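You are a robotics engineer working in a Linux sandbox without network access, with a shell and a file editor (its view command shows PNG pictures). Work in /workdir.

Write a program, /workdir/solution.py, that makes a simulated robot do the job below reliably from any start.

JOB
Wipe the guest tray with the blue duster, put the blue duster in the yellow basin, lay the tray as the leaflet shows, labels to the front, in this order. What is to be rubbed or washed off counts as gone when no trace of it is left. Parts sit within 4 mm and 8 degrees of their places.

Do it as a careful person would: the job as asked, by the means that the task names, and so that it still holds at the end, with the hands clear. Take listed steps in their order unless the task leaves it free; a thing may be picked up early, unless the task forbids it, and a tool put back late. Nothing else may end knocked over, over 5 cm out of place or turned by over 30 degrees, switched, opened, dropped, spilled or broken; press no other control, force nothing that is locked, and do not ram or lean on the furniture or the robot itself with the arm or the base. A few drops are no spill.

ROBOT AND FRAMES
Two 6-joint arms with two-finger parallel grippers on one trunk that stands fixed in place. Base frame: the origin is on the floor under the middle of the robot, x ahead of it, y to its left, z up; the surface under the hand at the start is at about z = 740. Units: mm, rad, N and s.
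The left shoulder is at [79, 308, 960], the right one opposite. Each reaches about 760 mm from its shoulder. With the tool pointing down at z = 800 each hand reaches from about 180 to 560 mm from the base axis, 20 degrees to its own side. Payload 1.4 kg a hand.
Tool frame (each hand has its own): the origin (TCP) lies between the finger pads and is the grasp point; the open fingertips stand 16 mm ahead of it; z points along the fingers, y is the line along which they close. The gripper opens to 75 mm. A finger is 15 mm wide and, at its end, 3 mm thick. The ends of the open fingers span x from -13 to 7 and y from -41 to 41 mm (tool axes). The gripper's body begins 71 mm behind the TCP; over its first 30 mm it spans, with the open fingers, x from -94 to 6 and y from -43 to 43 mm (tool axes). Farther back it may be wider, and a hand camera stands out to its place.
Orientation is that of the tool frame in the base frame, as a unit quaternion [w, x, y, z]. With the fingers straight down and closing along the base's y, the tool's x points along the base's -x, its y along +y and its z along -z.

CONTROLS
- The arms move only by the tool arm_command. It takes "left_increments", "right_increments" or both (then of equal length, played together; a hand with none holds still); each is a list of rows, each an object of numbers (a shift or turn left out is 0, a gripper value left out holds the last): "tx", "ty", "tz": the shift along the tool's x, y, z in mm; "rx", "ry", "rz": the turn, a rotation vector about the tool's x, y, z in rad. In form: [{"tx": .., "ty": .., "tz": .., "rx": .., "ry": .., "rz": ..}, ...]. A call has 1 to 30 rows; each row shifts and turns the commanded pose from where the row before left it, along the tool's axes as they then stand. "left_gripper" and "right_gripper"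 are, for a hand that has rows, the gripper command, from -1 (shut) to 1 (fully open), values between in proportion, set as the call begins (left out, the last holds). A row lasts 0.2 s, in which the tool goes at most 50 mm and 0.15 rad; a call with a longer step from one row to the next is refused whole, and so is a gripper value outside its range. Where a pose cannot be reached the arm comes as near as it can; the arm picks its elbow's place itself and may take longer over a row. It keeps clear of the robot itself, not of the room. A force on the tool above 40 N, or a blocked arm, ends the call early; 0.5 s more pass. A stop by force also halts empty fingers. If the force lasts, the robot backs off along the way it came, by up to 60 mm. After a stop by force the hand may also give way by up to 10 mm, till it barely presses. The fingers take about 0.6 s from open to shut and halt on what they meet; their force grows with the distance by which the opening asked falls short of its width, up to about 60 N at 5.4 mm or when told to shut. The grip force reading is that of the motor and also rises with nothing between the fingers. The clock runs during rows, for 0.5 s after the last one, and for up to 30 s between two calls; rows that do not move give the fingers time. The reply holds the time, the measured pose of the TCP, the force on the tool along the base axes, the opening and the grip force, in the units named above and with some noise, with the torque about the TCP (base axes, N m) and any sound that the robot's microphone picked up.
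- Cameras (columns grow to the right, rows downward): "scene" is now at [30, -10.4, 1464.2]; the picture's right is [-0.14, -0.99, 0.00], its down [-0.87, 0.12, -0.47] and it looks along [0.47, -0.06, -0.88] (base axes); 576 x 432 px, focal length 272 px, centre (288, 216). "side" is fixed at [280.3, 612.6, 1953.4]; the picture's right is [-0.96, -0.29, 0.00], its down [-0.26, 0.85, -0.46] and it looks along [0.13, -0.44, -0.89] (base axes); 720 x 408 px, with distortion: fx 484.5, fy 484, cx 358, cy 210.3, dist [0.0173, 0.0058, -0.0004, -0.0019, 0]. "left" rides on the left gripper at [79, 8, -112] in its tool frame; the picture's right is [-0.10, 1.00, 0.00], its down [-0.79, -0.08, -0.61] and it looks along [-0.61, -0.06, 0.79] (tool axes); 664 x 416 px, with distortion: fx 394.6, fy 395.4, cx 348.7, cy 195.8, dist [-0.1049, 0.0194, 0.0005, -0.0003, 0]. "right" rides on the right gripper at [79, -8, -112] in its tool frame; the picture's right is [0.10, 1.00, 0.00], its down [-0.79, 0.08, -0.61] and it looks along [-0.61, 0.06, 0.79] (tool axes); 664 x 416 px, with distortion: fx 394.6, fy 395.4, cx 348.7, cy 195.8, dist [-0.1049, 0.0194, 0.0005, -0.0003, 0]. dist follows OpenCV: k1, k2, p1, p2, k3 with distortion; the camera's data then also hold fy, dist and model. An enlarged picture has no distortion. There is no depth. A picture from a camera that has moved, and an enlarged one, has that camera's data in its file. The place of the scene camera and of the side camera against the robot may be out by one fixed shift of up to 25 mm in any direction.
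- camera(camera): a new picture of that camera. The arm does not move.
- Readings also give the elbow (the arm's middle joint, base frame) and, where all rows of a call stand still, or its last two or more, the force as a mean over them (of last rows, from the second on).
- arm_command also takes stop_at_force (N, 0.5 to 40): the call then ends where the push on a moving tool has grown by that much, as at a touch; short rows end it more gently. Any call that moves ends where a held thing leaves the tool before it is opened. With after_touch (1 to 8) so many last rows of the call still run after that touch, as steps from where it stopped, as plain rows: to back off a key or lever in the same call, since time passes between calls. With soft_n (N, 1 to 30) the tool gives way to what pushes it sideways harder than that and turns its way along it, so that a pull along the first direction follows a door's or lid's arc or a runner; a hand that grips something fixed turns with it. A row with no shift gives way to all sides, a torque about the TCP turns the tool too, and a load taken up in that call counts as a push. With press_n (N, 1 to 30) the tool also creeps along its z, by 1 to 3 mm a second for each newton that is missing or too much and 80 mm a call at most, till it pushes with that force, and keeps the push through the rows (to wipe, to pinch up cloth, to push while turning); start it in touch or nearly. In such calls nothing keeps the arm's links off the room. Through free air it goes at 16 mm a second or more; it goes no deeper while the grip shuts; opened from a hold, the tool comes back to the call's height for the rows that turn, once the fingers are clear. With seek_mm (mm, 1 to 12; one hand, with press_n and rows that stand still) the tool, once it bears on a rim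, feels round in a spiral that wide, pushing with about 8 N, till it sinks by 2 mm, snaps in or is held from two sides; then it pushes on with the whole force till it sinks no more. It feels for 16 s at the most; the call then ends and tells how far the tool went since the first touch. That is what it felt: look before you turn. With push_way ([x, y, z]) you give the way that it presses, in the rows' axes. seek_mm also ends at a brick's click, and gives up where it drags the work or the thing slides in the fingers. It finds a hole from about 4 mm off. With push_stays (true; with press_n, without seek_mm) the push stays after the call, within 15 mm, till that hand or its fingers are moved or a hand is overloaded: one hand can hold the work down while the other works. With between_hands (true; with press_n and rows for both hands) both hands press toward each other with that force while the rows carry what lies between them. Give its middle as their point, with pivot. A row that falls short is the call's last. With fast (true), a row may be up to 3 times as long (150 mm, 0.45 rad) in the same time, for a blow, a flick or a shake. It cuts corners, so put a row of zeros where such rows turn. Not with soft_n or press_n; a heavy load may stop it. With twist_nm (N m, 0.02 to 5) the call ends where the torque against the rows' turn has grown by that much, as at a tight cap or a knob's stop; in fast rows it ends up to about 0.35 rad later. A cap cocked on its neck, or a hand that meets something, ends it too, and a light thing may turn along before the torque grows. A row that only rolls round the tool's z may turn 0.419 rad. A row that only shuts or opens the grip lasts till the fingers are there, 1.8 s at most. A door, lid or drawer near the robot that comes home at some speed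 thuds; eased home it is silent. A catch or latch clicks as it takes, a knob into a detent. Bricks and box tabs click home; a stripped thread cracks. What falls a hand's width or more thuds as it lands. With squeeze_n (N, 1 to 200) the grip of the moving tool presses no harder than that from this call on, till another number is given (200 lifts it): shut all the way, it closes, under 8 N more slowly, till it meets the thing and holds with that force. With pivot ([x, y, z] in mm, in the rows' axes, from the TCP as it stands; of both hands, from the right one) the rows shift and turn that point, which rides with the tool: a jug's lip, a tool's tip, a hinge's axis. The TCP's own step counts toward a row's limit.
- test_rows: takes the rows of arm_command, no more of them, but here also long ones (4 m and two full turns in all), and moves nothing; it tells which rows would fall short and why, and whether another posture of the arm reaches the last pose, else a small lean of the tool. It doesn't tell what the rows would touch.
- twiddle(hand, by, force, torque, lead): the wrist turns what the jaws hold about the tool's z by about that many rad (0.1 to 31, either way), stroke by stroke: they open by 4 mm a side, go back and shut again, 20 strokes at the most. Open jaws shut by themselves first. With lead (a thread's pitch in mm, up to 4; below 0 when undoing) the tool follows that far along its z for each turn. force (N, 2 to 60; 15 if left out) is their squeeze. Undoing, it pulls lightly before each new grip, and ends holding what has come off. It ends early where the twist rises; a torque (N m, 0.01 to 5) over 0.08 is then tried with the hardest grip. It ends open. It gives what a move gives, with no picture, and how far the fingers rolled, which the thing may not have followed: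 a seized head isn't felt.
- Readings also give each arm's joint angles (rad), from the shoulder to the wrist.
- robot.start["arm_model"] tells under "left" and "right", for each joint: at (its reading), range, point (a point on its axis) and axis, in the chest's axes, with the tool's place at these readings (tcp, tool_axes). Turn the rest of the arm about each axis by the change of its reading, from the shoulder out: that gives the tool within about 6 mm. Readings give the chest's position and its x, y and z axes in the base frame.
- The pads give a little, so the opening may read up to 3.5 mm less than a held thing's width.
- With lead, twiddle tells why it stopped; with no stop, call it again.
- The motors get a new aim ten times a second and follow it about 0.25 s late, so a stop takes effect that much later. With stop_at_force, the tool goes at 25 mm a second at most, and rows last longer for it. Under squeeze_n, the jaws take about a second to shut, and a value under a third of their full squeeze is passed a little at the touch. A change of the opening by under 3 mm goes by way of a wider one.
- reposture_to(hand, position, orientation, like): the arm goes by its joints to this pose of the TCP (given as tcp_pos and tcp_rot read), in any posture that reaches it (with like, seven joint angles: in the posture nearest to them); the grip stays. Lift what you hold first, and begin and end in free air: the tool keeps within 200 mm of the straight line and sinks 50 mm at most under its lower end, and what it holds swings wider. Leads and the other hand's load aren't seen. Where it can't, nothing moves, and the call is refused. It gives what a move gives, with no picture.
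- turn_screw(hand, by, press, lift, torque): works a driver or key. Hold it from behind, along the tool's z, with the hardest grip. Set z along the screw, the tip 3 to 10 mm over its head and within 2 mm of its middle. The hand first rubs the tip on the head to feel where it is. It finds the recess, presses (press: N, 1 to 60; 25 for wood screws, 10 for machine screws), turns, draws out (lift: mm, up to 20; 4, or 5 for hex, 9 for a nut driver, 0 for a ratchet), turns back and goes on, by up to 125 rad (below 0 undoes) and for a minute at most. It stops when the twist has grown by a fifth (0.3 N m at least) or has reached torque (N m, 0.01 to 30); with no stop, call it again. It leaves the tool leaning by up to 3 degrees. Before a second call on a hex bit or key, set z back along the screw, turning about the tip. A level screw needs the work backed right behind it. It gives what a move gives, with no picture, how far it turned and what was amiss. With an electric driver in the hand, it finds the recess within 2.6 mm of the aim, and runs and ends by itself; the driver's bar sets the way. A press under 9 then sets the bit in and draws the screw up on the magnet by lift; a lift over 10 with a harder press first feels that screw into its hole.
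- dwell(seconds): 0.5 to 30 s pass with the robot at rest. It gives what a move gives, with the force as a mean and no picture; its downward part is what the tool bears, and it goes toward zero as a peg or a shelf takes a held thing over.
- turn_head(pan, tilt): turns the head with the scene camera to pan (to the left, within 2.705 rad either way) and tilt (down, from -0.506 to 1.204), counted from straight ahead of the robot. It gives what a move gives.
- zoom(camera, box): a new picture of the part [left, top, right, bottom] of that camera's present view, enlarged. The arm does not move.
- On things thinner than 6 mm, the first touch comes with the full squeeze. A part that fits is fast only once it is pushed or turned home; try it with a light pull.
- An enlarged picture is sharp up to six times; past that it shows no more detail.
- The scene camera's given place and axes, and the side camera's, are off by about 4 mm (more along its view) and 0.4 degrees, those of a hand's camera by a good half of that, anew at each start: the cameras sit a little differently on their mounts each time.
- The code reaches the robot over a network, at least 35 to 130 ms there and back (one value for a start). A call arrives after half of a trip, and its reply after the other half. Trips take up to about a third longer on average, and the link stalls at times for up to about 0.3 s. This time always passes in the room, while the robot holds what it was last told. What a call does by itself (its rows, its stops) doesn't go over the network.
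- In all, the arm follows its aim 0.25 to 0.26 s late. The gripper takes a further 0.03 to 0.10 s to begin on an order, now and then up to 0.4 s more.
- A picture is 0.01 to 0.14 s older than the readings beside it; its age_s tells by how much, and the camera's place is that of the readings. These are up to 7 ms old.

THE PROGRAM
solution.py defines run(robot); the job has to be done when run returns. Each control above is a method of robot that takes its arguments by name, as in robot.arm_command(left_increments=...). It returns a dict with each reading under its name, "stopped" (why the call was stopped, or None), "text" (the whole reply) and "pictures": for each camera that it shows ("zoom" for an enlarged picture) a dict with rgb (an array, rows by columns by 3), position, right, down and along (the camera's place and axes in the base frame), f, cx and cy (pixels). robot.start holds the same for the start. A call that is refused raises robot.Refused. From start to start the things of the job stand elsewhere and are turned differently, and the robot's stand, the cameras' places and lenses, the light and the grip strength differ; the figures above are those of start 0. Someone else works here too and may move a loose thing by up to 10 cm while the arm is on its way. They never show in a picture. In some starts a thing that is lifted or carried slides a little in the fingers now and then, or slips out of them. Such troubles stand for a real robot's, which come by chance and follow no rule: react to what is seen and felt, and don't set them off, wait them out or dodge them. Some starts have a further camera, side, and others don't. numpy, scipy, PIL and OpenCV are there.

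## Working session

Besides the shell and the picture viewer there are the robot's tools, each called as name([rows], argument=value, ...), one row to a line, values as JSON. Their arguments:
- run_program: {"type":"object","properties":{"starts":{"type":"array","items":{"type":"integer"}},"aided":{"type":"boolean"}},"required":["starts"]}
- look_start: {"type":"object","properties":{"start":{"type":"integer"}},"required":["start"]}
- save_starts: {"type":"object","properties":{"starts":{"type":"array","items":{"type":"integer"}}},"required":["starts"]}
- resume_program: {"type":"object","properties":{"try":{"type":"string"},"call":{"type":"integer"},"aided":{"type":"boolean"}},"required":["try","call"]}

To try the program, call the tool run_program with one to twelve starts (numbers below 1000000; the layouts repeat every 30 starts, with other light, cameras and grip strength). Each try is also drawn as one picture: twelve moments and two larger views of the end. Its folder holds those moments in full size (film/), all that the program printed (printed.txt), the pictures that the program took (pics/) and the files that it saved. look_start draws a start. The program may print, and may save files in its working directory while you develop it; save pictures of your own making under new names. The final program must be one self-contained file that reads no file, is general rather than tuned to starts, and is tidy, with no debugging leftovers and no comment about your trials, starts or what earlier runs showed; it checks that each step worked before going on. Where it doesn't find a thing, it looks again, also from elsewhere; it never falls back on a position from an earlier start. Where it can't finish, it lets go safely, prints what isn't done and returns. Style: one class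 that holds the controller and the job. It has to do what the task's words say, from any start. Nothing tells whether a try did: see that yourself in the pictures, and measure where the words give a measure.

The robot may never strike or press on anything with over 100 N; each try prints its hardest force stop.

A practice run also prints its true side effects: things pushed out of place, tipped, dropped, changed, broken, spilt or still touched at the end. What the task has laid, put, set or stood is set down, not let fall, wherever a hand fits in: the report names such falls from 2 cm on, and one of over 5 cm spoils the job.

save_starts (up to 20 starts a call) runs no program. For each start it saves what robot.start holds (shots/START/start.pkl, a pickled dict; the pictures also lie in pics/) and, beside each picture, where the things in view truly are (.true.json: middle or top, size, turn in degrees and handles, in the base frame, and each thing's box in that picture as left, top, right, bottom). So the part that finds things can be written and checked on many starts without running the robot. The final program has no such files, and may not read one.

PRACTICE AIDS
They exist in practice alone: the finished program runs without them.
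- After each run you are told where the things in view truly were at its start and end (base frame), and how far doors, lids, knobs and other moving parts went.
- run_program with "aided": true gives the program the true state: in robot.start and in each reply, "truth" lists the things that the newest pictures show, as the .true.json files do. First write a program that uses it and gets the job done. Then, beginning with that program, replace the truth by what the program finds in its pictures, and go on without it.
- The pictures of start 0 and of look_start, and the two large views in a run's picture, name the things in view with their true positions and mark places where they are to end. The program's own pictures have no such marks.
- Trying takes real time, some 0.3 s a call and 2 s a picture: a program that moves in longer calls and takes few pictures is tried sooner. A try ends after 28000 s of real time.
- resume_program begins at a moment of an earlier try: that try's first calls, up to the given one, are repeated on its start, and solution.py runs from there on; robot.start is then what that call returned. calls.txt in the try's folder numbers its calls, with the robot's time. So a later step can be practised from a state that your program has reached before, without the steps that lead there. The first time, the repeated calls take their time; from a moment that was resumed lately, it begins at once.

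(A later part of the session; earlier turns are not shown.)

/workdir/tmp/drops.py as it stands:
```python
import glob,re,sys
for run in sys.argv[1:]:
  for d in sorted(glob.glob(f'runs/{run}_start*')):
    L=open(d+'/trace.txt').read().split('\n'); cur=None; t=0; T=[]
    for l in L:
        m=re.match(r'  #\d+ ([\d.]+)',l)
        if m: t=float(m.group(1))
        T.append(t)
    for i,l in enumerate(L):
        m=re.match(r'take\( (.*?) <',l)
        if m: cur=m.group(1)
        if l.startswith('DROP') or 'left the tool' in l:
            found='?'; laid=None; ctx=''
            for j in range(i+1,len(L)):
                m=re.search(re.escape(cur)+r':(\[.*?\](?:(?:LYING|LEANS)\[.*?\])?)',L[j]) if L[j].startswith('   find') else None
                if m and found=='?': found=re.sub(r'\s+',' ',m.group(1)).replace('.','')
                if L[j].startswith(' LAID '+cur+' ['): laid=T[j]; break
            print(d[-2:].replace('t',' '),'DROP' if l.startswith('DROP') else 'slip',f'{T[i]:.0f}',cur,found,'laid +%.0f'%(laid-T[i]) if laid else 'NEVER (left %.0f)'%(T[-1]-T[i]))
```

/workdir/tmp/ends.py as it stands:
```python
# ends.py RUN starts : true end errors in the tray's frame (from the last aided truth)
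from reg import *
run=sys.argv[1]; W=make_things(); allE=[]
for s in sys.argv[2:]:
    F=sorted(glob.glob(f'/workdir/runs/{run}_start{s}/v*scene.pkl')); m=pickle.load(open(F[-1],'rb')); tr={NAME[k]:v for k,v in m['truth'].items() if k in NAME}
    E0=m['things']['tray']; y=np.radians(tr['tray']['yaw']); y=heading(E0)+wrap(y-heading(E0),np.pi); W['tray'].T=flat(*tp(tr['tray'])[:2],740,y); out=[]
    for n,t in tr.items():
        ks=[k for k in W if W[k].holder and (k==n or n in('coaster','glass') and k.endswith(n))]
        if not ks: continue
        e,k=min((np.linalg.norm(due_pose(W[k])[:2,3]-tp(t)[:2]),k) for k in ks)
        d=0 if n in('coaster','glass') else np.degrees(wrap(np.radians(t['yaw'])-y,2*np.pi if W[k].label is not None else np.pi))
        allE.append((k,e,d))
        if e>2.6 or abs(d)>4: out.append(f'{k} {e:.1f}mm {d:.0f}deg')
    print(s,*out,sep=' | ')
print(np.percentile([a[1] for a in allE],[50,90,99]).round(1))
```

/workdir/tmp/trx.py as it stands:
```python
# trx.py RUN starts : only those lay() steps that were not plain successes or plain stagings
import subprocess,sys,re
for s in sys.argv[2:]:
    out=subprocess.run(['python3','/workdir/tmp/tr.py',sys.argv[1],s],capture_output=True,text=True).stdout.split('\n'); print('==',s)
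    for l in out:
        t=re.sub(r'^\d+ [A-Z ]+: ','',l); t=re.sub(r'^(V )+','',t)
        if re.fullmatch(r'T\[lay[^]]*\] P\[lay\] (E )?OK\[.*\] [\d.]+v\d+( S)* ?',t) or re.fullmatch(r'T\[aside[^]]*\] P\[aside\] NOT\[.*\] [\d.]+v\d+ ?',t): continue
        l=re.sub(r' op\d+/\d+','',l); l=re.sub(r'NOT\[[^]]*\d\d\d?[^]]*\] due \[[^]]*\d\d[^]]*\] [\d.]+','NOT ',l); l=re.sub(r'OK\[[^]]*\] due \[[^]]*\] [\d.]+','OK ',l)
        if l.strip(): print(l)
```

run_program(starts=[112,113,114,115,116,117,118,119,120,121,122,123], aided=true)

```text
start 112: the program ran to its end; ended at 1434 s after 945 calls; force stops 0; side effects: none; picture: runs/029_start112/film.png
truly, at the start (base frame, mm): blue duster middle [289.0, -123.0, 750.0]; guest tray middle [337.0, 184.0, 750.0], turned -96.0 degrees; basin top [289.0, -124.0, 744.0], turned -87.0 degrees; teak bottle stand middle [280.0, 506.0, 752.0], turned -91.0 degrees; shampoo miniature middle [272.0, 742.0, 787.0], turned 62.0 degrees; conditioner miniature middle [642.0, 580.0, 787.0], turned 155.0 degrees; shower gel miniature middle [549.0, 286.0, 787.0], turned 148.0 degrees; body lotion miniature middle [221.0, 658.0, 787.0], turned 97.0 degrees; teak carton rack middle [525.0, 680.0, 755.0], turned 1.0 degrees; dental kit carton middle [509.0, 422.0, 790.0], turned 80.0 degrees; vanity kit carton middle [349.0, 431.0, 777.0], turned 71.0 degrees; shower cap carton middle [618.0, 517.0, 777.0], turned -89.0 degrees; grey soap dish middle [456.0, 585.0, 749.0], turned 130.0 degrees; wrapped guest soap middle [438.0, 482.0, 751.0], turned -51.0 degrees; teak coaster middle [659.0, -117.0, 748.0], turned 101.0 degrees; tooth glass middle [540.0, -1.0, 783.0], turned -124.0 degrees
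truly, at the end (base frame, mm): blue duster middle [286.0, -127.0, 757.0]; guest tray middle [337.0, 184.0, 750.0], turned -96.0 degrees; basin top [289.0, -124.0, 744.0], turned -87.0 degrees; teak bottle stand middle [346.0, 242.0, 756.0], turned -96.0 degrees; shampoo miniature middle [353.0, 310.0, 797.0], turned -96.0 degrees; conditioner miniature middle [348.0, 264.0, 797.0], turned -96.0 degrees; shower gel miniature middle [344.0, 219.0, 797.0], turned -95.0 degrees; body lotion miniature middle [338.0, 173.0, 797.0], turned -96.0 degrees; teak carton rack middle [427.0, 234.0, 759.0], turned -96.0 degrees; dental kit carton middle [433.0, 294.0, 800.0], turned -96.0 degrees; vanity kit carton middle [428.0, 234.0, 787.0], turned -96.0 degrees; shower cap carton middle [420.0, 174.0, 787.0], turned -96.0 degrees; grey soap dish middle [268.0, 249.0, 753.0], turned -97.0 degrees; wrapped guest soap middle [268.0, 250.0, 759.0], turned -97.0 degrees; teak coaster middle [280.0, 71.0, 752.0], turned 171.0 degrees; tooth glass middle [373.0, 62.0, 793.0], turned 19.0 degrees
marks 72 [ 7.  9. 11. 14. 57.]
marks 0 []
Done: tray wiped, duster in the basin, tray laid.
1433 s; tries 321311314311111111

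start 113: the program ran to its end; ended at 1174 s after 723 calls; force stops 0; side effects: none; picture: runs/029_start113/film.png
truly, at the start (base frame, mm): blue duster middle [331.0, -324.0, 750.0]; guest tray middle [337.0, -14.0, 750.0], turned -97.0 degrees; basin top [331.0, -324.0, 744.0], turned -92.0 degrees; teak bottle stand middle [246.0, 342.0, 752.0], turned -93.0 degrees; shampoo miniature middle [464.0, 241.0, 787.0], turned -157.0 degrees; conditioner miniature middle [383.0, 469.0, 787.0], turned 2.0 degrees; shower gel miniature middle [359.0, 221.0, 787.0], turned 171.0 degrees; body lotion miniature middle [363.0, 375.0, 787.0], turned 113.0 degrees; teak carton rack middle [629.0, 319.0, 755.0], turned 162.0 degrees; dental kit carton middle [583.0, 22.0, 790.0], turned 141.0 degrees; vanity kit carton middle [359.0, 521.0, 777.0], turned 179.0 degrees; shower cap carton middle [491.0, 414.0, 777.0], turned -10.0 degrees; grey soap dish middle [503.0, 526.0, 749.0], turned 150.0 degrees; wrapped guest soap middle [585.0, 226.0, 751.0], turned 23.0 degrees; teak coaster middle [476.0, -337.0, 748.0], turned 92.0 degrees; tooth glass middle [582.0, -127.0, 783.0], turned 155.0 degrees
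truly, at the end (base frame, mm): blue duster middle [327.0, -324.0, 752.0]; guest tray middle [337.0, -14.0, 750.0], turned -97.0 degrees; basin top [331.0, -324.0, 744.0], turned -92.0 degrees; teak bottle stand middle [346.0, 43.0, 756.0], turned 83.0 degrees; shampoo miniature middle [355.0, 111.0, 797.0], turned -99.0 degrees; conditioner miniature middle [349.0, 66.0, 797.0], turned -101.0 degrees; shower gel miniature middle [344.0, 21.0, 797.0], turned -98.0 degrees; body lotion miniature middle [338.0, -25.0, 797.0], turned -99.0 degrees; teak carton rack middle [428.0, 32.0, 759.0], turned 84.0 degrees; dental kit carton middle [436.0, 92.0, 800.0], turned -96.0 degrees; vanity kit carton middle [429.0, 33.0, 787.0], turned -97.0 degrees; shower cap carton middle [422.0, -27.0, 787.0], turned -97.0 degrees; grey soap dish middle [271.0, 52.0, 753.0], turned 83.0 degrees; wrapped guest soap middle [271.0, 51.0, 759.0], turned -97.0 degrees; teak coaster middle [371.0, -137.0, 752.0], turned 115.0 degrees; tooth glass middle [373.0, -139.0, 793.0], turned -45.0 degrees
marks 72 [ 8. 11. 14. 17. 59.]
marks 0 []
Done: tray wiped, duster in the basin, tray laid.
1173 s; tries 14313112421122121

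start 114: the program ran to its end; ended at 1391 s after 871 calls; force stops 0; side effects: none; picture: runs/029_start114/film.png
truly, at the start (base frame, mm): blue duster middle [303.0, -230.0, 750.0]; guest tray middle [425.0, 109.0, 750.0], turned 95.0 degrees; basin top [303.0, -230.0, 744.0], turned -90.0 degrees; teak bottle stand middle [230.0, 500.0, 752.0], turned -95.0 degrees; shampoo miniature middle [323.0, 378.0, 787.0], turned -58.0 degrees; conditioner miniature middle [217.0, 247.0, 787.0], turned -13.0 degrees; shower gel miniature middle [381.0, 649.0, 787.0], turned -45.0 degrees; body lotion miniature middle [419.0, 349.0, 787.0], turned -116.0 degrees; teak carton rack middle [462.0, 617.0, 755.0], turned 97.0 degrees; dental kit carton middle [311.0, 486.0, 790.0], turned 21.0 degrees; vanity kit carton middle [315.0, 580.0, 777.0], turned -74.0 degrees; shower cap carton middle [372.0, 582.0, 777.0], turned -110.0 degrees; grey soap dish middle [531.0, 407.0, 749.0], turned 17.0 degrees; wrapped guest soap middle [692.0, 485.0, 751.0], turned -86.0 degrees; teak coaster middle [652.0, -219.0, 748.0], turned 109.0 degrees; tooth glass middle [737.0, -262.0, 783.0], turned 100.0 degrees
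truly, at the end (base frame, mm): blue duster middle [300.0, -229.0, 751.0]; guest tray middle [425.0, 109.0, 750.0], turned 95.0 degrees; basin top [303.0, -230.0, 744.0], turned -90.0 degrees; teak bottle stand middle [422.0, 168.0, 756.0], turned 96.0 degrees; shampoo miniature middle [416.0, 236.0, 797.0], turned -84.0 degrees; conditioner miniature middle [420.0, 190.0, 797.0], turned -84.0 degrees; shower gel miniature middle [424.0, 145.0, 797.0], turned -85.0 degrees; body lotion miniature middle [428.0, 100.0, 797.0], turned -85.0 degrees; teak carton rack middle [505.0, 175.0, 759.0], turned -84.0 degrees; dental kit carton middle [499.0, 235.0, 800.0], turned -84.0 degrees; vanity kit carton middle [506.0, 175.0, 787.0], turned -84.0 degrees; shower cap carton middle [511.0, 115.0, 787.0], turned -84.0 degrees; grey soap dish middle [343.0, 160.0, 753.0], turned -85.0 degrees; wrapped guest soap middle [345.0, 159.0, 759.0], turned -85.0 degrees; teak coaster middle [392.0, -13.0, 752.0], turned 131.0 degrees; tooth glass middle [392.0, -15.0, 793.0], turned -87.0 degrees
marks 72 [ 7. 10. 13. 16. 55.]
marks 0 []
Done: tray wiped, duster in the basin, tray laid.
1390 s; tries 34532112211121311

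start 115: the program ran to its end; ended at 1320 s after 775 calls; force stops 0; side effects: none; picture: runs/029_start115/film.png
truly, at the start (base frame, mm): blue duster middle [344.0, -298.0, 750.0]; guest tray middle [411.0, 45.0, 750.0], turned -90.0 degrees; basin top [344.0, -298.0, 744.0], turned -86.0 degrees; teak bottle stand middle [270.0, 367.0, 752.0], turned -90.0 degrees; shampoo miniature middle [384.0, 353.0, 787.0], turned 108.0 degrees; conditioner miniature middle [411.0, 541.0, 787.0], turned -159.0 degrees; shower gel miniature middle [631.0, 439.0, 787.0], turned 6.0 degrees; body lotion miniature middle [597.0, 115.0, 787.0], turned -116.0 degrees; teak carton rack middle [593.0, 567.0, 755.0], turned 5.0 degrees; dental kit carton middle [434.0, 268.0, 790.0], turned -166.0 degrees; vanity kit carton middle [457.0, 333.0, 777.0], turned 84.0 degrees; shower cap carton middle [445.0, 421.0, 777.0], turned 103.0 degrees; grey soap dish middle [755.0, 353.0, 749.0], turned -18.0 degrees; wrapped guest soap middle [567.0, 284.0, 751.0], turned 156.0 degrees; teak coaster middle [541.0, -196.0, 748.0], turned -149.0 degrees; tooth glass middle [603.0, -29.0, 783.0], turned -23.0 degrees
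truly, at the end (base frame, mm): blue duster middle [343.0, -300.0, 754.0]; guest tray middle [411.0, 46.0, 750.0], turned -90.0 degrees; basin top [344.0, -298.0, 744.0], turned -86.0 degrees; teak bottle stand middle [413.0, 103.0, 756.0], turned -91.0 degrees; shampoo miniature middle [413.0, 172.0, 797.0], turned -91.0 degrees; conditioner miniature middle [413.0, 127.0, 797.0], turned -91.0 degrees; shower gel miniature middle [412.0, 81.0, 797.0], turned -91.0 degrees; body lotion miniature middle [412.0, 35.0, 797.0], turned -90.0 degrees; teak carton rack middle [496.0, 103.0, 759.0], turned -90.0 degrees; dental kit carton middle [496.0, 163.0, 800.0], turned -90.0 degrees; vanity kit carton middle [496.0, 104.0, 787.0], turned -89.0 degrees; shower cap carton middle [497.0, 44.0, 787.0], turned -89.0 degrees; grey soap dish middle [335.0, 104.0, 753.0], turned -90.0 degrees; wrapped guest soap middle [335.0, 104.0, 759.0], turned -91.0 degrees; teak coaster middle [460.0, -72.0, 752.0], turned -177.0 degrees; tooth glass middle [365.0, -73.0, 793.0], turned -114.0 degrees
marks 72 [ 7. 10. 12. 15. 57.]
marks 0 []
Done: tray wiped, duster in the basin, tray laid.
1320 s; tries 11261111121411231

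start 116: the program ran to its end; ended at 1033 s after 602 calls; force stops 0; side effects: none; picture: runs/029_start116/film.png
truly, at the start (base frame, mm): blue duster middle [300.0, -293.0, 750.0]; guest tray middle [360.0, 50.0, 750.0], turned -90.0 degrees; basin top [300.0, -293.0, 744.0], turned -93.0 degrees; teak bottle stand middle [229.0, 446.0, 752.0], turned -95.0 degrees; shampoo miniature middle [531.0, 226.0, 787.0], turned 176.0 degrees; conditioner miniature middle [323.0, 549.0, 787.0], turned 162.0 degrees; shower gel miniature middle [223.0, 272.0, 787.0], turned -106.0 degrees; body lotion miniature middle [655.0, 314.0, 787.0], turned -123.0 degrees; teak carton rack middle [439.0, 354.0, 755.0], turned -98.0 degrees; dental kit carton middle [307.0, 323.0, 790.0], turned -90.0 degrees; vanity kit carton middle [535.0, 65.0, 777.0], turned -70.0 degrees; shower cap carton middle [528.0, 575.0, 777.0], turned 93.0 degrees; grey soap dish middle [597.0, 469.0, 749.0], turned 7.0 degrees; wrapped guest soap middle [567.0, 311.0, 751.0], turned -140.0 degrees; teak coaster middle [443.0, -483.0, 748.0], turned 42.0 degrees; tooth glass middle [596.0, -277.0, 783.0], turned 57.0 degrees
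truly, at the end (base frame, mm): blue duster middle [299.0, -292.0, 752.0]; guest tray middle [360.0, 50.0, 750.0], turned -90.0 degrees; basin top [300.0, -293.0, 744.0], turned -93.0 degrees; teak bottle stand middle [362.0, 108.0, 756.0], turned 91.0 degrees; shampoo miniature middle [362.0, 176.0, 797.0], turned -90.0 degrees; conditioner miniature middle [362.0, 130.0, 797.0], turned -89.0 degrees; shower gel miniature middle [362.0, 85.0, 797.0], turned -88.0 degrees; body lotion miniature middle [363.0, 40.0, 797.0], turned -89.0 degrees; teak carton rack middle [445.0, 107.0, 759.0], turned 89.0 degrees; dental kit carton middle [445.0, 168.0, 800.0], turned -91.0 degrees; vanity kit carton middle [446.0, 106.0, 787.0], turned -91.0 degrees; shower cap carton middle [444.0, 48.0, 787.0], turned -91.0 degrees; grey soap dish middle [284.0, 107.0, 753.0], turned -90.0 degrees; wrapped guest soap middle [286.0, 108.0, 759.0], turned -90.0 degrees; teak coaster middle [316.0, -68.0, 752.0], turned 12.0 degrees; tooth glass middle [316.0, -68.0, 793.0], turned 14.0 degrees
marks 72 [ 8. 10. 13. 15. 54.]
marks 0 []
Done: tray wiped, duster in the basin, tray laid.
1032 s; tries 13111121111311112

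start 117: the program ran to its end; ended at 1213 s after 714 calls; force stops 0; side effects: none; picture: runs/029_start117/film.png
truly, at the start (base frame, mm): blue duster middle [242.0, -374.0, 750.0]; guest tray middle [305.0, -48.0, 750.0], turned -92.0 degrees; basin top [241.0, -374.0, 744.0], turned -80.0 degrees; teak bottle stand middle [210.0, 364.0, 752.0], turned 88.0 degrees; shampoo miniature middle [360.0, 207.0, 787.0], turned 95.0 degrees; conditioner miniature middle [236.0, 173.0, 787.0], turned 6.0 degrees; shower gel miniature middle [502.0, 256.0, 787.0], turned -47.0 degrees; body lotion miniature middle [350.0, 331.0, 787.0], turned -128.0 degrees; teak carton rack middle [431.0, 296.0, 755.0], turned 88.0 degrees; dental kit carton middle [536.0, 413.0, 790.0], turned -169.0 degrees; vanity kit carton middle [408.0, 435.0, 777.0], turned 13.0 degrees; shower cap carton middle [575.0, 248.0, 777.0], turned 48.0 degrees; grey soap dish middle [658.0, 261.0, 749.0], turned 73.0 degrees; wrapped guest soap middle [510.0, 127.0, 751.0], turned 80.0 degrees; teak coaster middle [401.0, -288.0, 748.0], turned -86.0 degrees; tooth glass middle [412.0, -384.0, 783.0], turned -114.0 degrees
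truly, at the end (base frame, mm): blue duster middle [238.0, -373.0, 752.0]; guest tray middle [305.0, -48.0, 750.0], turned -92.0 degrees; basin top [241.0, -374.0, 744.0], turned -80.0 degrees; teak bottle stand middle [310.0, 10.0, 756.0], turned -92.0 degrees; shampoo miniature middle [312.0, 79.0, 797.0], turned -92.0 degrees; conditioner miniature middle [311.0, 32.0, 797.0], turned -92.0 degrees; shower gel miniature middle [310.0, -14.0, 797.0], turned -92.0 degrees; body lotion miniature middle [308.0, -58.0, 797.0], turned -93.0 degrees; teak carton rack middle [393.0, 7.0, 759.0], turned -92.0 degrees; dental kit carton middle [396.0, 66.0, 800.0], turned -93.0 degrees; vanity kit carton middle [393.0, 8.0, 787.0], turned -93.0 degrees; shower cap carton middle [391.0, -53.0, 787.0], turned -93.0 degrees; grey soap dish middle [233.0, 14.0, 753.0], turned -93.0 degrees; wrapped guest soap middle [234.0, 13.0, 759.0], turned -93.0 degrees; teak coaster middle [352.0, -167.0, 752.0], turned -120.0 degrees; tooth glass middle [256.0, -165.0, 793.0], turned -120.0 degrees
marks 72 [ 8. 10. 13. 15. 55.]
marks 0 []
Done: tray wiped, duster in the basin, tray laid.
1211 s; tries 16521111111112111

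start 118: the program ran to its end; ended at 1290 s after 737 calls; force stops 0; side effects: none; picture: runs/029_start118/film.png
truly, at the start (base frame, mm): blue duster middle [309.0, -194.0, 750.0]; guest tray middle [360.0, 150.0, 750.0], turned -90.0 degrees; basin top [309.0, -195.0, 744.0], turned -86.0 degrees; teak bottle stand middle [250.0, 663.0, 752.0], turned -83.0 degrees; shampoo miniature middle [434.0, 367.0, 787.0], turned -167.0 degrees; conditioner miniature middle [342.0, 656.0, 787.0], turned 75.0 degrees; shower gel miniature middle [196.0, 250.0, 787.0], turned 98.0 degrees; body lotion miniature middle [426.0, 463.0, 787.0], turned 57.0 degrees; teak carton rack middle [419.0, 550.0, 755.0], turned -11.0 degrees; dental kit carton middle [541.0, 127.0, 790.0], turned -29.0 degrees; vanity kit carton middle [540.0, 383.0, 777.0], turned 146.0 degrees; shower cap carton middle [619.0, 441.0, 777.0], turned 130.0 degrees; grey soap dish middle [592.0, 612.0, 749.0], turned 113.0 degrees; wrapped guest soap middle [305.0, 409.0, 751.0], turned -146.0 degrees; teak coaster middle [506.0, -393.0, 748.0], turned 146.0 degrees; tooth glass middle [567.0, -94.0, 783.0], turned 0.0 degrees
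truly, at the end (base frame, mm): blue duster middle [309.0, -197.0, 753.0]; guest tray middle [360.0, 150.0, 750.0], turned -90.0 degrees; basin top [309.0, -195.0, 744.0], turned -86.0 degrees; teak bottle stand middle [362.0, 209.0, 756.0], turned 91.0 degrees; shampoo miniature middle [362.0, 278.0, 797.0], turned -90.0 degrees; conditioner miniature middle [363.0, 232.0, 797.0], turned -89.0 degrees; shower gel miniature middle [363.0, 186.0, 797.0], turned -85.0 degrees; body lotion miniature middle [362.0, 140.0, 797.0], turned -91.0 degrees; teak carton rack middle [444.0, 209.0, 759.0], turned -90.0 degrees; dental kit carton middle [444.0, 269.0, 800.0], turned -91.0 degrees; vanity kit carton middle [445.0, 208.0, 787.0], turned -90.0 degrees; shower cap carton middle [445.0, 149.0, 787.0], turned -91.0 degrees; grey soap dish middle [284.0, 207.0, 753.0], turned 90.0 degrees; wrapped guest soap middle [284.0, 208.0, 759.0], turned -90.0 degrees; teak coaster middle [408.0, 31.0, 752.0], turned -19.0 degrees; tooth glass middle [314.0, 32.0, 793.0], turned 15.0 degrees
marks 72 [ 9. 10. 13. 16. 58.]
marks 0 []
Done: tray wiped, duster in the basin, tray laid.
1289 s; tries 13531142331111121

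start 119: the program ran to its end; ended at 1384 s after 844 calls; force stops 0; side effects: none; picture: runs/029_start119/film.png
truly, at the start (base frame, mm): blue duster middle [237.0, -231.0, 750.0]; guest tray middle [310.0, 100.0, 750.0], turned -90.0 degrees; basin top [236.0, -231.0, 744.0], turned -90.0 degrees; teak bottle stand middle [201.0, 470.0, 752.0], turned -74.0 degrees; shampoo miniature middle [497.0, 147.0, 787.0], turned -94.0 degrees; conditioner miniature middle [185.0, 322.0, 787.0], turned 44.0 degrees; shower gel miniature middle [313.0, 317.0, 787.0], turned -53.0 degrees; body lotion miniature middle [510.0, 337.0, 787.0], turned 38.0 degrees; teak carton rack middle [394.0, 394.0, 755.0], turned -82.0 degrees; dental kit carton middle [204.0, 647.0, 790.0], turned -58.0 degrees; vanity kit carton middle [621.0, 368.0, 777.0], turned -14.0 degrees; shower cap carton middle [484.0, 204.0, 777.0], turned -29.0 degrees; grey soap dish middle [512.0, 442.0, 749.0], turned 79.0 degrees; wrapped guest soap middle [470.0, 621.0, 751.0], turned 48.0 degrees; teak coaster middle [631.0, -292.0, 748.0], turned 10.0 degrees; tooth glass middle [506.0, -20.0, 783.0], turned -162.0 degrees
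truly, at the end (base frame, mm): blue duster middle [235.0, -232.0, 752.0]; guest tray middle [310.0, 100.0, 750.0], turned -90.0 degrees; basin top [236.0, -231.0, 744.0], turned -90.0 degrees; teak bottle stand middle [311.0, 160.0, 756.0], turned 90.0 degrees; shampoo miniature middle [312.0, 228.0, 797.0], turned -89.0 degrees; conditioner miniature middle [312.0, 182.0, 797.0], turned -89.0 degrees; shower gel miniature middle [311.0, 137.0, 797.0], turned -90.0 degrees; body lotion miniature middle [311.0, 90.0, 797.0], turned -92.0 degrees; teak carton rack middle [395.0, 158.0, 759.0], turned 89.0 degrees; dental kit carton middle [396.0, 218.0, 800.0], turned -91.0 degrees; vanity kit carton middle [395.0, 159.0, 787.0], turned -91.0 degrees; shower cap carton middle [394.0, 99.0, 787.0], turned -91.0 degrees; grey soap dish middle [235.0, 157.0, 753.0], turned -90.0 degrees; wrapped guest soap middle [235.0, 158.0, 759.0], turned -89.0 degrees; teak coaster middle [264.0, -18.0, 752.0], turned 128.0 degrees; tooth glass middle [264.0, -18.0, 793.0], turned 123.0 degrees
marks 72 [ 9. 12. 15. 19. 63.]
marks 0 []
Done: tray wiped, duster in the basin, tray laid.
1383 s; tries 31211219311121111

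start 120: the program ran to its end; ended at 1826 s after 1006 calls; force stops 0; side effects: none; picture: runs/029_start120/film.png
truly, at the start (base frame, mm): blue duster middle [355.0, -320.0, 750.0]; guest tray middle [428.0, -56.0, 750.0], turned -180.0 degrees; basin top [355.0, -320.0, 744.0], turned -88.0 degrees; teak bottle stand middle [271.0, 322.0, 752.0], turned -88.0 degrees; shampoo miniature middle [295.0, 184.0, 787.0], turned 125.0 degrees; conditioner miniature middle [465.0, 425.0, 787.0], turned 161.0 degrees; shower gel miniature middle [454.0, 223.0, 787.0], turned 105.0 degrees; body lotion miniature middle [421.0, 143.0, 787.0], turned 15.0 degrees; teak carton rack middle [528.0, 350.0, 755.0], turned -91.0 degrees; dental kit carton middle [351.0, 398.0, 790.0], turned 139.0 degrees; vanity kit carton middle [539.0, 211.0, 777.0], turned -93.0 degrees; shower cap carton middle [630.0, 130.0, 777.0], turned 21.0 degrees; grey soap dish middle [684.0, 379.0, 749.0], turned -90.0 degrees; wrapped guest soap middle [617.0, 208.0, 751.0], turned 1.0 degrees; teak coaster middle [570.0, -347.0, 748.0], turned 87.0 degrees; tooth glass middle [568.0, -249.0, 783.0], turned 92.0 degrees
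truly, at the end (base frame, mm): blue duster middle [357.0, -324.0, 752.0]; guest tray middle [428.0, -56.0, 750.0], turned -180.0 degrees; basin top [355.0, -320.0, 744.0], turned -88.0 degrees; teak bottle stand middle [485.0, -58.0, 756.0], turned 0.0 degrees; shampoo miniature middle [553.0, -57.0, 797.0], turned -177.0 degrees; conditioner miniature middle [507.0, -57.0, 797.0], turned -179.0 degrees; shower gel miniature middle [461.0, -58.0, 797.0], turned -178.0 degrees; body lotion miniature middle [415.0, -58.0, 797.0], turned 180.0 degrees; teak carton rack middle [485.0, -140.0, 759.0], turned -179.0 degrees; dental kit carton middle [545.0, -140.0, 800.0], turned -179.0 degrees; vanity kit carton middle [484.0, -140.0, 787.0], turned -179.0 degrees; shower cap carton middle [426.0, -140.0, 787.0], turned -179.0 degrees; grey soap dish middle [486.0, 19.0, 753.0], turned -179.0 degrees; wrapped guest soap middle [485.0, 19.0, 759.0], turned -179.0 degrees; teak coaster middle [310.0, -12.0, 752.0], turned -18.0 degrees; tooth glass middle [310.0, -12.0, 793.0], turned -88.0 degrees
marks 72 [ 8. 10. 12. 15. 59.]
marks 0 []
Done: tray wiped, duster in the basin, tray laid.
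1826 s; tries 35611223342132111

start 121: the program ran to its end; ended at 1289 s after 808 calls; force stops 1, the hardest at 40 N; side effects: none; picture: runs/029_start121/film.png
truly, at the start (base frame, mm): blue duster middle [346.0, -211.0, 750.0]; guest tray middle [386.0, 133.0, 750.0], turned -88.0 degrees; basin top [346.0, -211.0, 744.0], turned -85.0 degrees; teak bottle stand middle [299.0, 577.0, 752.0], turned 85.0 degrees; shampoo miniature middle [693.0, 410.0, 787.0], turned 79.0 degrees; conditioner miniature middle [394.0, 352.0, 787.0], turned 74.0 degrees; shower gel miniature middle [301.0, 411.0, 787.0], turned -9.0 degrees; body lotion miniature middle [412.0, 628.0, 787.0], turned -126.0 degrees; teak carton rack middle [518.0, 478.0, 755.0], turned -87.0 degrees; dental kit carton middle [618.0, 264.0, 790.0], turned -164.0 degrees; vanity kit carton middle [453.0, 510.0, 777.0], turned 146.0 degrees; shower cap carton middle [244.0, 420.0, 777.0], turned 85.0 degrees; grey soap dish middle [614.0, 523.0, 749.0], turned -38.0 degrees; wrapped guest soap middle [515.0, 626.0, 751.0], turned -126.0 degrees; teak coaster middle [529.0, -129.0, 748.0], turned 25.0 degrees; tooth glass middle [442.0, -365.0, 783.0], turned -84.0 degrees
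truly, at the end (base frame, mm): blue duster middle [344.0, -214.0, 753.0]; guest tray middle [387.0, 133.0, 750.0], turned -88.0 degrees; basin top [346.0, -211.0, 744.0], turned -85.0 degrees; teak bottle stand middle [386.0, 192.0, 756.0], turned -88.0 degrees; shampoo miniature middle [385.0, 260.0, 797.0], turned -88.0 degrees; conditioner miniature middle [386.0, 215.0, 797.0], turned -88.0 degrees; shower gel miniature middle [388.0, 170.0, 797.0], turned -88.0 degrees; body lotion miniature middle [389.0, 124.0, 797.0], turned -88.0 degrees; teak carton rack middle [470.0, 194.0, 759.0], turned 92.0 degrees; dental kit carton middle [467.0, 254.0, 800.0], turned -88.0 degrees; vanity kit carton middle [470.0, 195.0, 787.0], turned -88.0 degrees; shower cap carton middle [471.0, 135.0, 787.0], turned -88.0 degrees; grey soap dish middle [309.0, 187.0, 753.0], turned 92.0 degrees; wrapped guest soap middle [310.0, 187.0, 759.0], turned -88.0 degrees; teak coaster middle [443.0, 17.0, 752.0], turned 40.0 degrees; tooth glass middle [441.0, 18.0, 793.0], turned -79.0 degrees
marks 72 [ 7.  9. 11. 13. 51.]
marks 0 []
Done: tray wiped, duster in the basin, tray laid.
1288 s; tries 31131332222221211

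start 122: the program ran to its end; ended at 1059 s after 638 calls; force stops 0; side effects: none; picture: runs/029_start122/film.png
truly, at the start (base frame, mm): blue duster middle [304.0, -242.0, 750.0]; guest tray middle [321.0, 75.0, 750.0], turned 91.0 degrees; basin top [303.0, -243.0, 744.0], turned -92.0 degrees; teak bottle stand middle [295.0, 436.0, 752.0], turned 105.0 degrees; shampoo miniature middle [458.0, 586.0, 787.0], turned 72.0 degrees; conditioner miniature middle [491.0, 406.0, 787.0], turned 124.0 degrees; shower gel miniature middle [544.0, 26.0, 787.0], turned -101.0 degrees; body lotion miniature middle [220.0, 574.0, 787.0], turned 105.0 degrees; teak carton rack middle [660.0, 449.0, 755.0], turned 114.0 degrees; dental kit carton middle [554.0, 498.0, 790.0], turned -106.0 degrees; vanity kit carton middle [483.0, 311.0, 777.0], turned 135.0 degrees; shower cap carton middle [564.0, 360.0, 777.0], turned 107.0 degrees; grey soap dish middle [431.0, 492.0, 749.0], turned 180.0 degrees; wrapped guest soap middle [518.0, 115.0, 751.0], turned -45.0 degrees; teak coaster middle [650.0, -244.0, 748.0], turned -103.0 degrees; tooth glass middle [425.0, -401.0, 783.0], turned -60.0 degrees
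truly, at the end (base frame, mm): blue duster middle [303.0, -246.0, 753.0]; guest tray middle [321.0, 75.0, 750.0], turned 91.0 degrees; basin top [303.0, -243.0, 744.0], turned -92.0 degrees; teak bottle stand middle [321.0, 133.0, 756.0], turned 91.0 degrees; shampoo miniature middle [321.0, 201.0, 797.0], turned -90.0 degrees; conditioner miniature middle [322.0, 156.0, 797.0], turned -88.0 degrees; shower gel miniature middle [322.0, 110.0, 797.0], turned -88.0 degrees; body lotion miniature middle [323.0, 64.0, 797.0], turned -90.0 degrees; teak carton rack middle [405.0, 134.0, 759.0], turned -90.0 degrees; dental kit carton middle [403.0, 194.0, 800.0], turned -90.0 degrees; vanity kit carton middle [404.0, 133.0, 787.0], turned -90.0 degrees; shower cap carton middle [406.0, 74.0, 787.0], turned -89.0 degrees; grey soap dish middle [245.0, 131.0, 753.0], turned 91.0 degrees; wrapped guest soap middle [247.0, 130.0, 759.0], turned -89.0 degrees; teak coaster middle [277.0, -45.0, 752.0], turned -24.0 degrees; tooth glass middle [372.0, -42.0, 793.0], turned -63.0 degrees
marks 72 [ 7. 10. 12. 16. 56.]
marks 0 []
Done: tray wiped, duster in the basin, tray laid.
1058 s; tries 41211122111111121

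start 123: the program ran to its end; ended at 1230 s after 703 calls; force stops 0; side effects: none; picture: runs/029_start123/film.png
truly, at the start (base frame, mm): blue duster middle [365.0, -349.0, 750.0]; guest tray middle [416.0, 19.0, 750.0], turned -87.0 degrees; basin top [365.0, -349.0, 744.0], turned -88.0 degrees; teak bottle stand middle [263.0, 324.0, 752.0], turned 81.0 degrees; shampoo miniature middle [587.0, 522.0, 787.0], turned -40.0 degrees; conditioner miniature middle [785.0, 308.0, 787.0], turned 16.0 degrees; shower gel miniature middle [485.0, 303.0, 787.0], turned -78.0 degrees; body lotion miniature middle [285.0, 512.0, 787.0], turned 29.0 degrees; teak carton rack middle [602.0, 308.0, 755.0], turned -88.0 degrees; dental kit carton middle [378.0, 352.0, 790.0], turned -67.0 degrees; vanity kit carton middle [383.0, 253.0, 777.0], turned -69.0 degrees; shower cap carton middle [403.0, 495.0, 777.0], turned -30.0 degrees; grey soap dish middle [783.0, 232.0, 749.0], turned 10.0 degrees; wrapped guest soap middle [606.0, 64.0, 751.0], turned -163.0 degrees; teak coaster middle [511.0, -227.0, 748.0], turned -87.0 degrees; tooth glass middle [609.0, -143.0, 783.0], turned -131.0 degrees
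truly, at the end (base frame, mm): blue duster middle [366.0, -346.0, 752.0]; guest tray middle [416.0, 19.0, 750.0], turned -87.0 degrees; basin top [365.0, -349.0, 744.0], turned -88.0 degrees; teak bottle stand middle [415.0, 77.0, 756.0], turned 92.0 degrees; shampoo miniature middle [413.0, 146.0, 797.0], turned -88.0 degrees; conditioner miniature middle [414.0, 100.0, 797.0], turned -88.0 degrees; shower gel miniature middle [416.0, 53.0, 797.0], turned -88.0 degrees; body lotion miniature middle [418.0, 9.0, 797.0], turned -88.0 degrees; teak carton rack middle [498.0, 82.0, 759.0], turned -87.0 degrees; dental kit carton middle [496.0, 141.0, 800.0], turned -87.0 degrees; vanity kit carton middle [498.0, 81.0, 787.0], turned -88.0 degrees; shower cap carton middle [502.0, 22.0, 787.0], turned -88.0 degrees; grey soap dish middle [338.0, 72.0, 753.0], turned -88.0 degrees; wrapped guest soap middle [338.0, 73.0, 759.0], turned -87.0 degrees; teak coaster middle [471.0, -97.0, 752.0], turned -131.0 degrees; tooth glass middle [377.0, -101.0, 793.0], turned -97.0 degrees
marks 72 [ 8. 11. 13. 17. 56.]
marks 0 []
Done: tray wiped, duster in the basin, tray laid.
1229 s; tries 21411121212141112
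```

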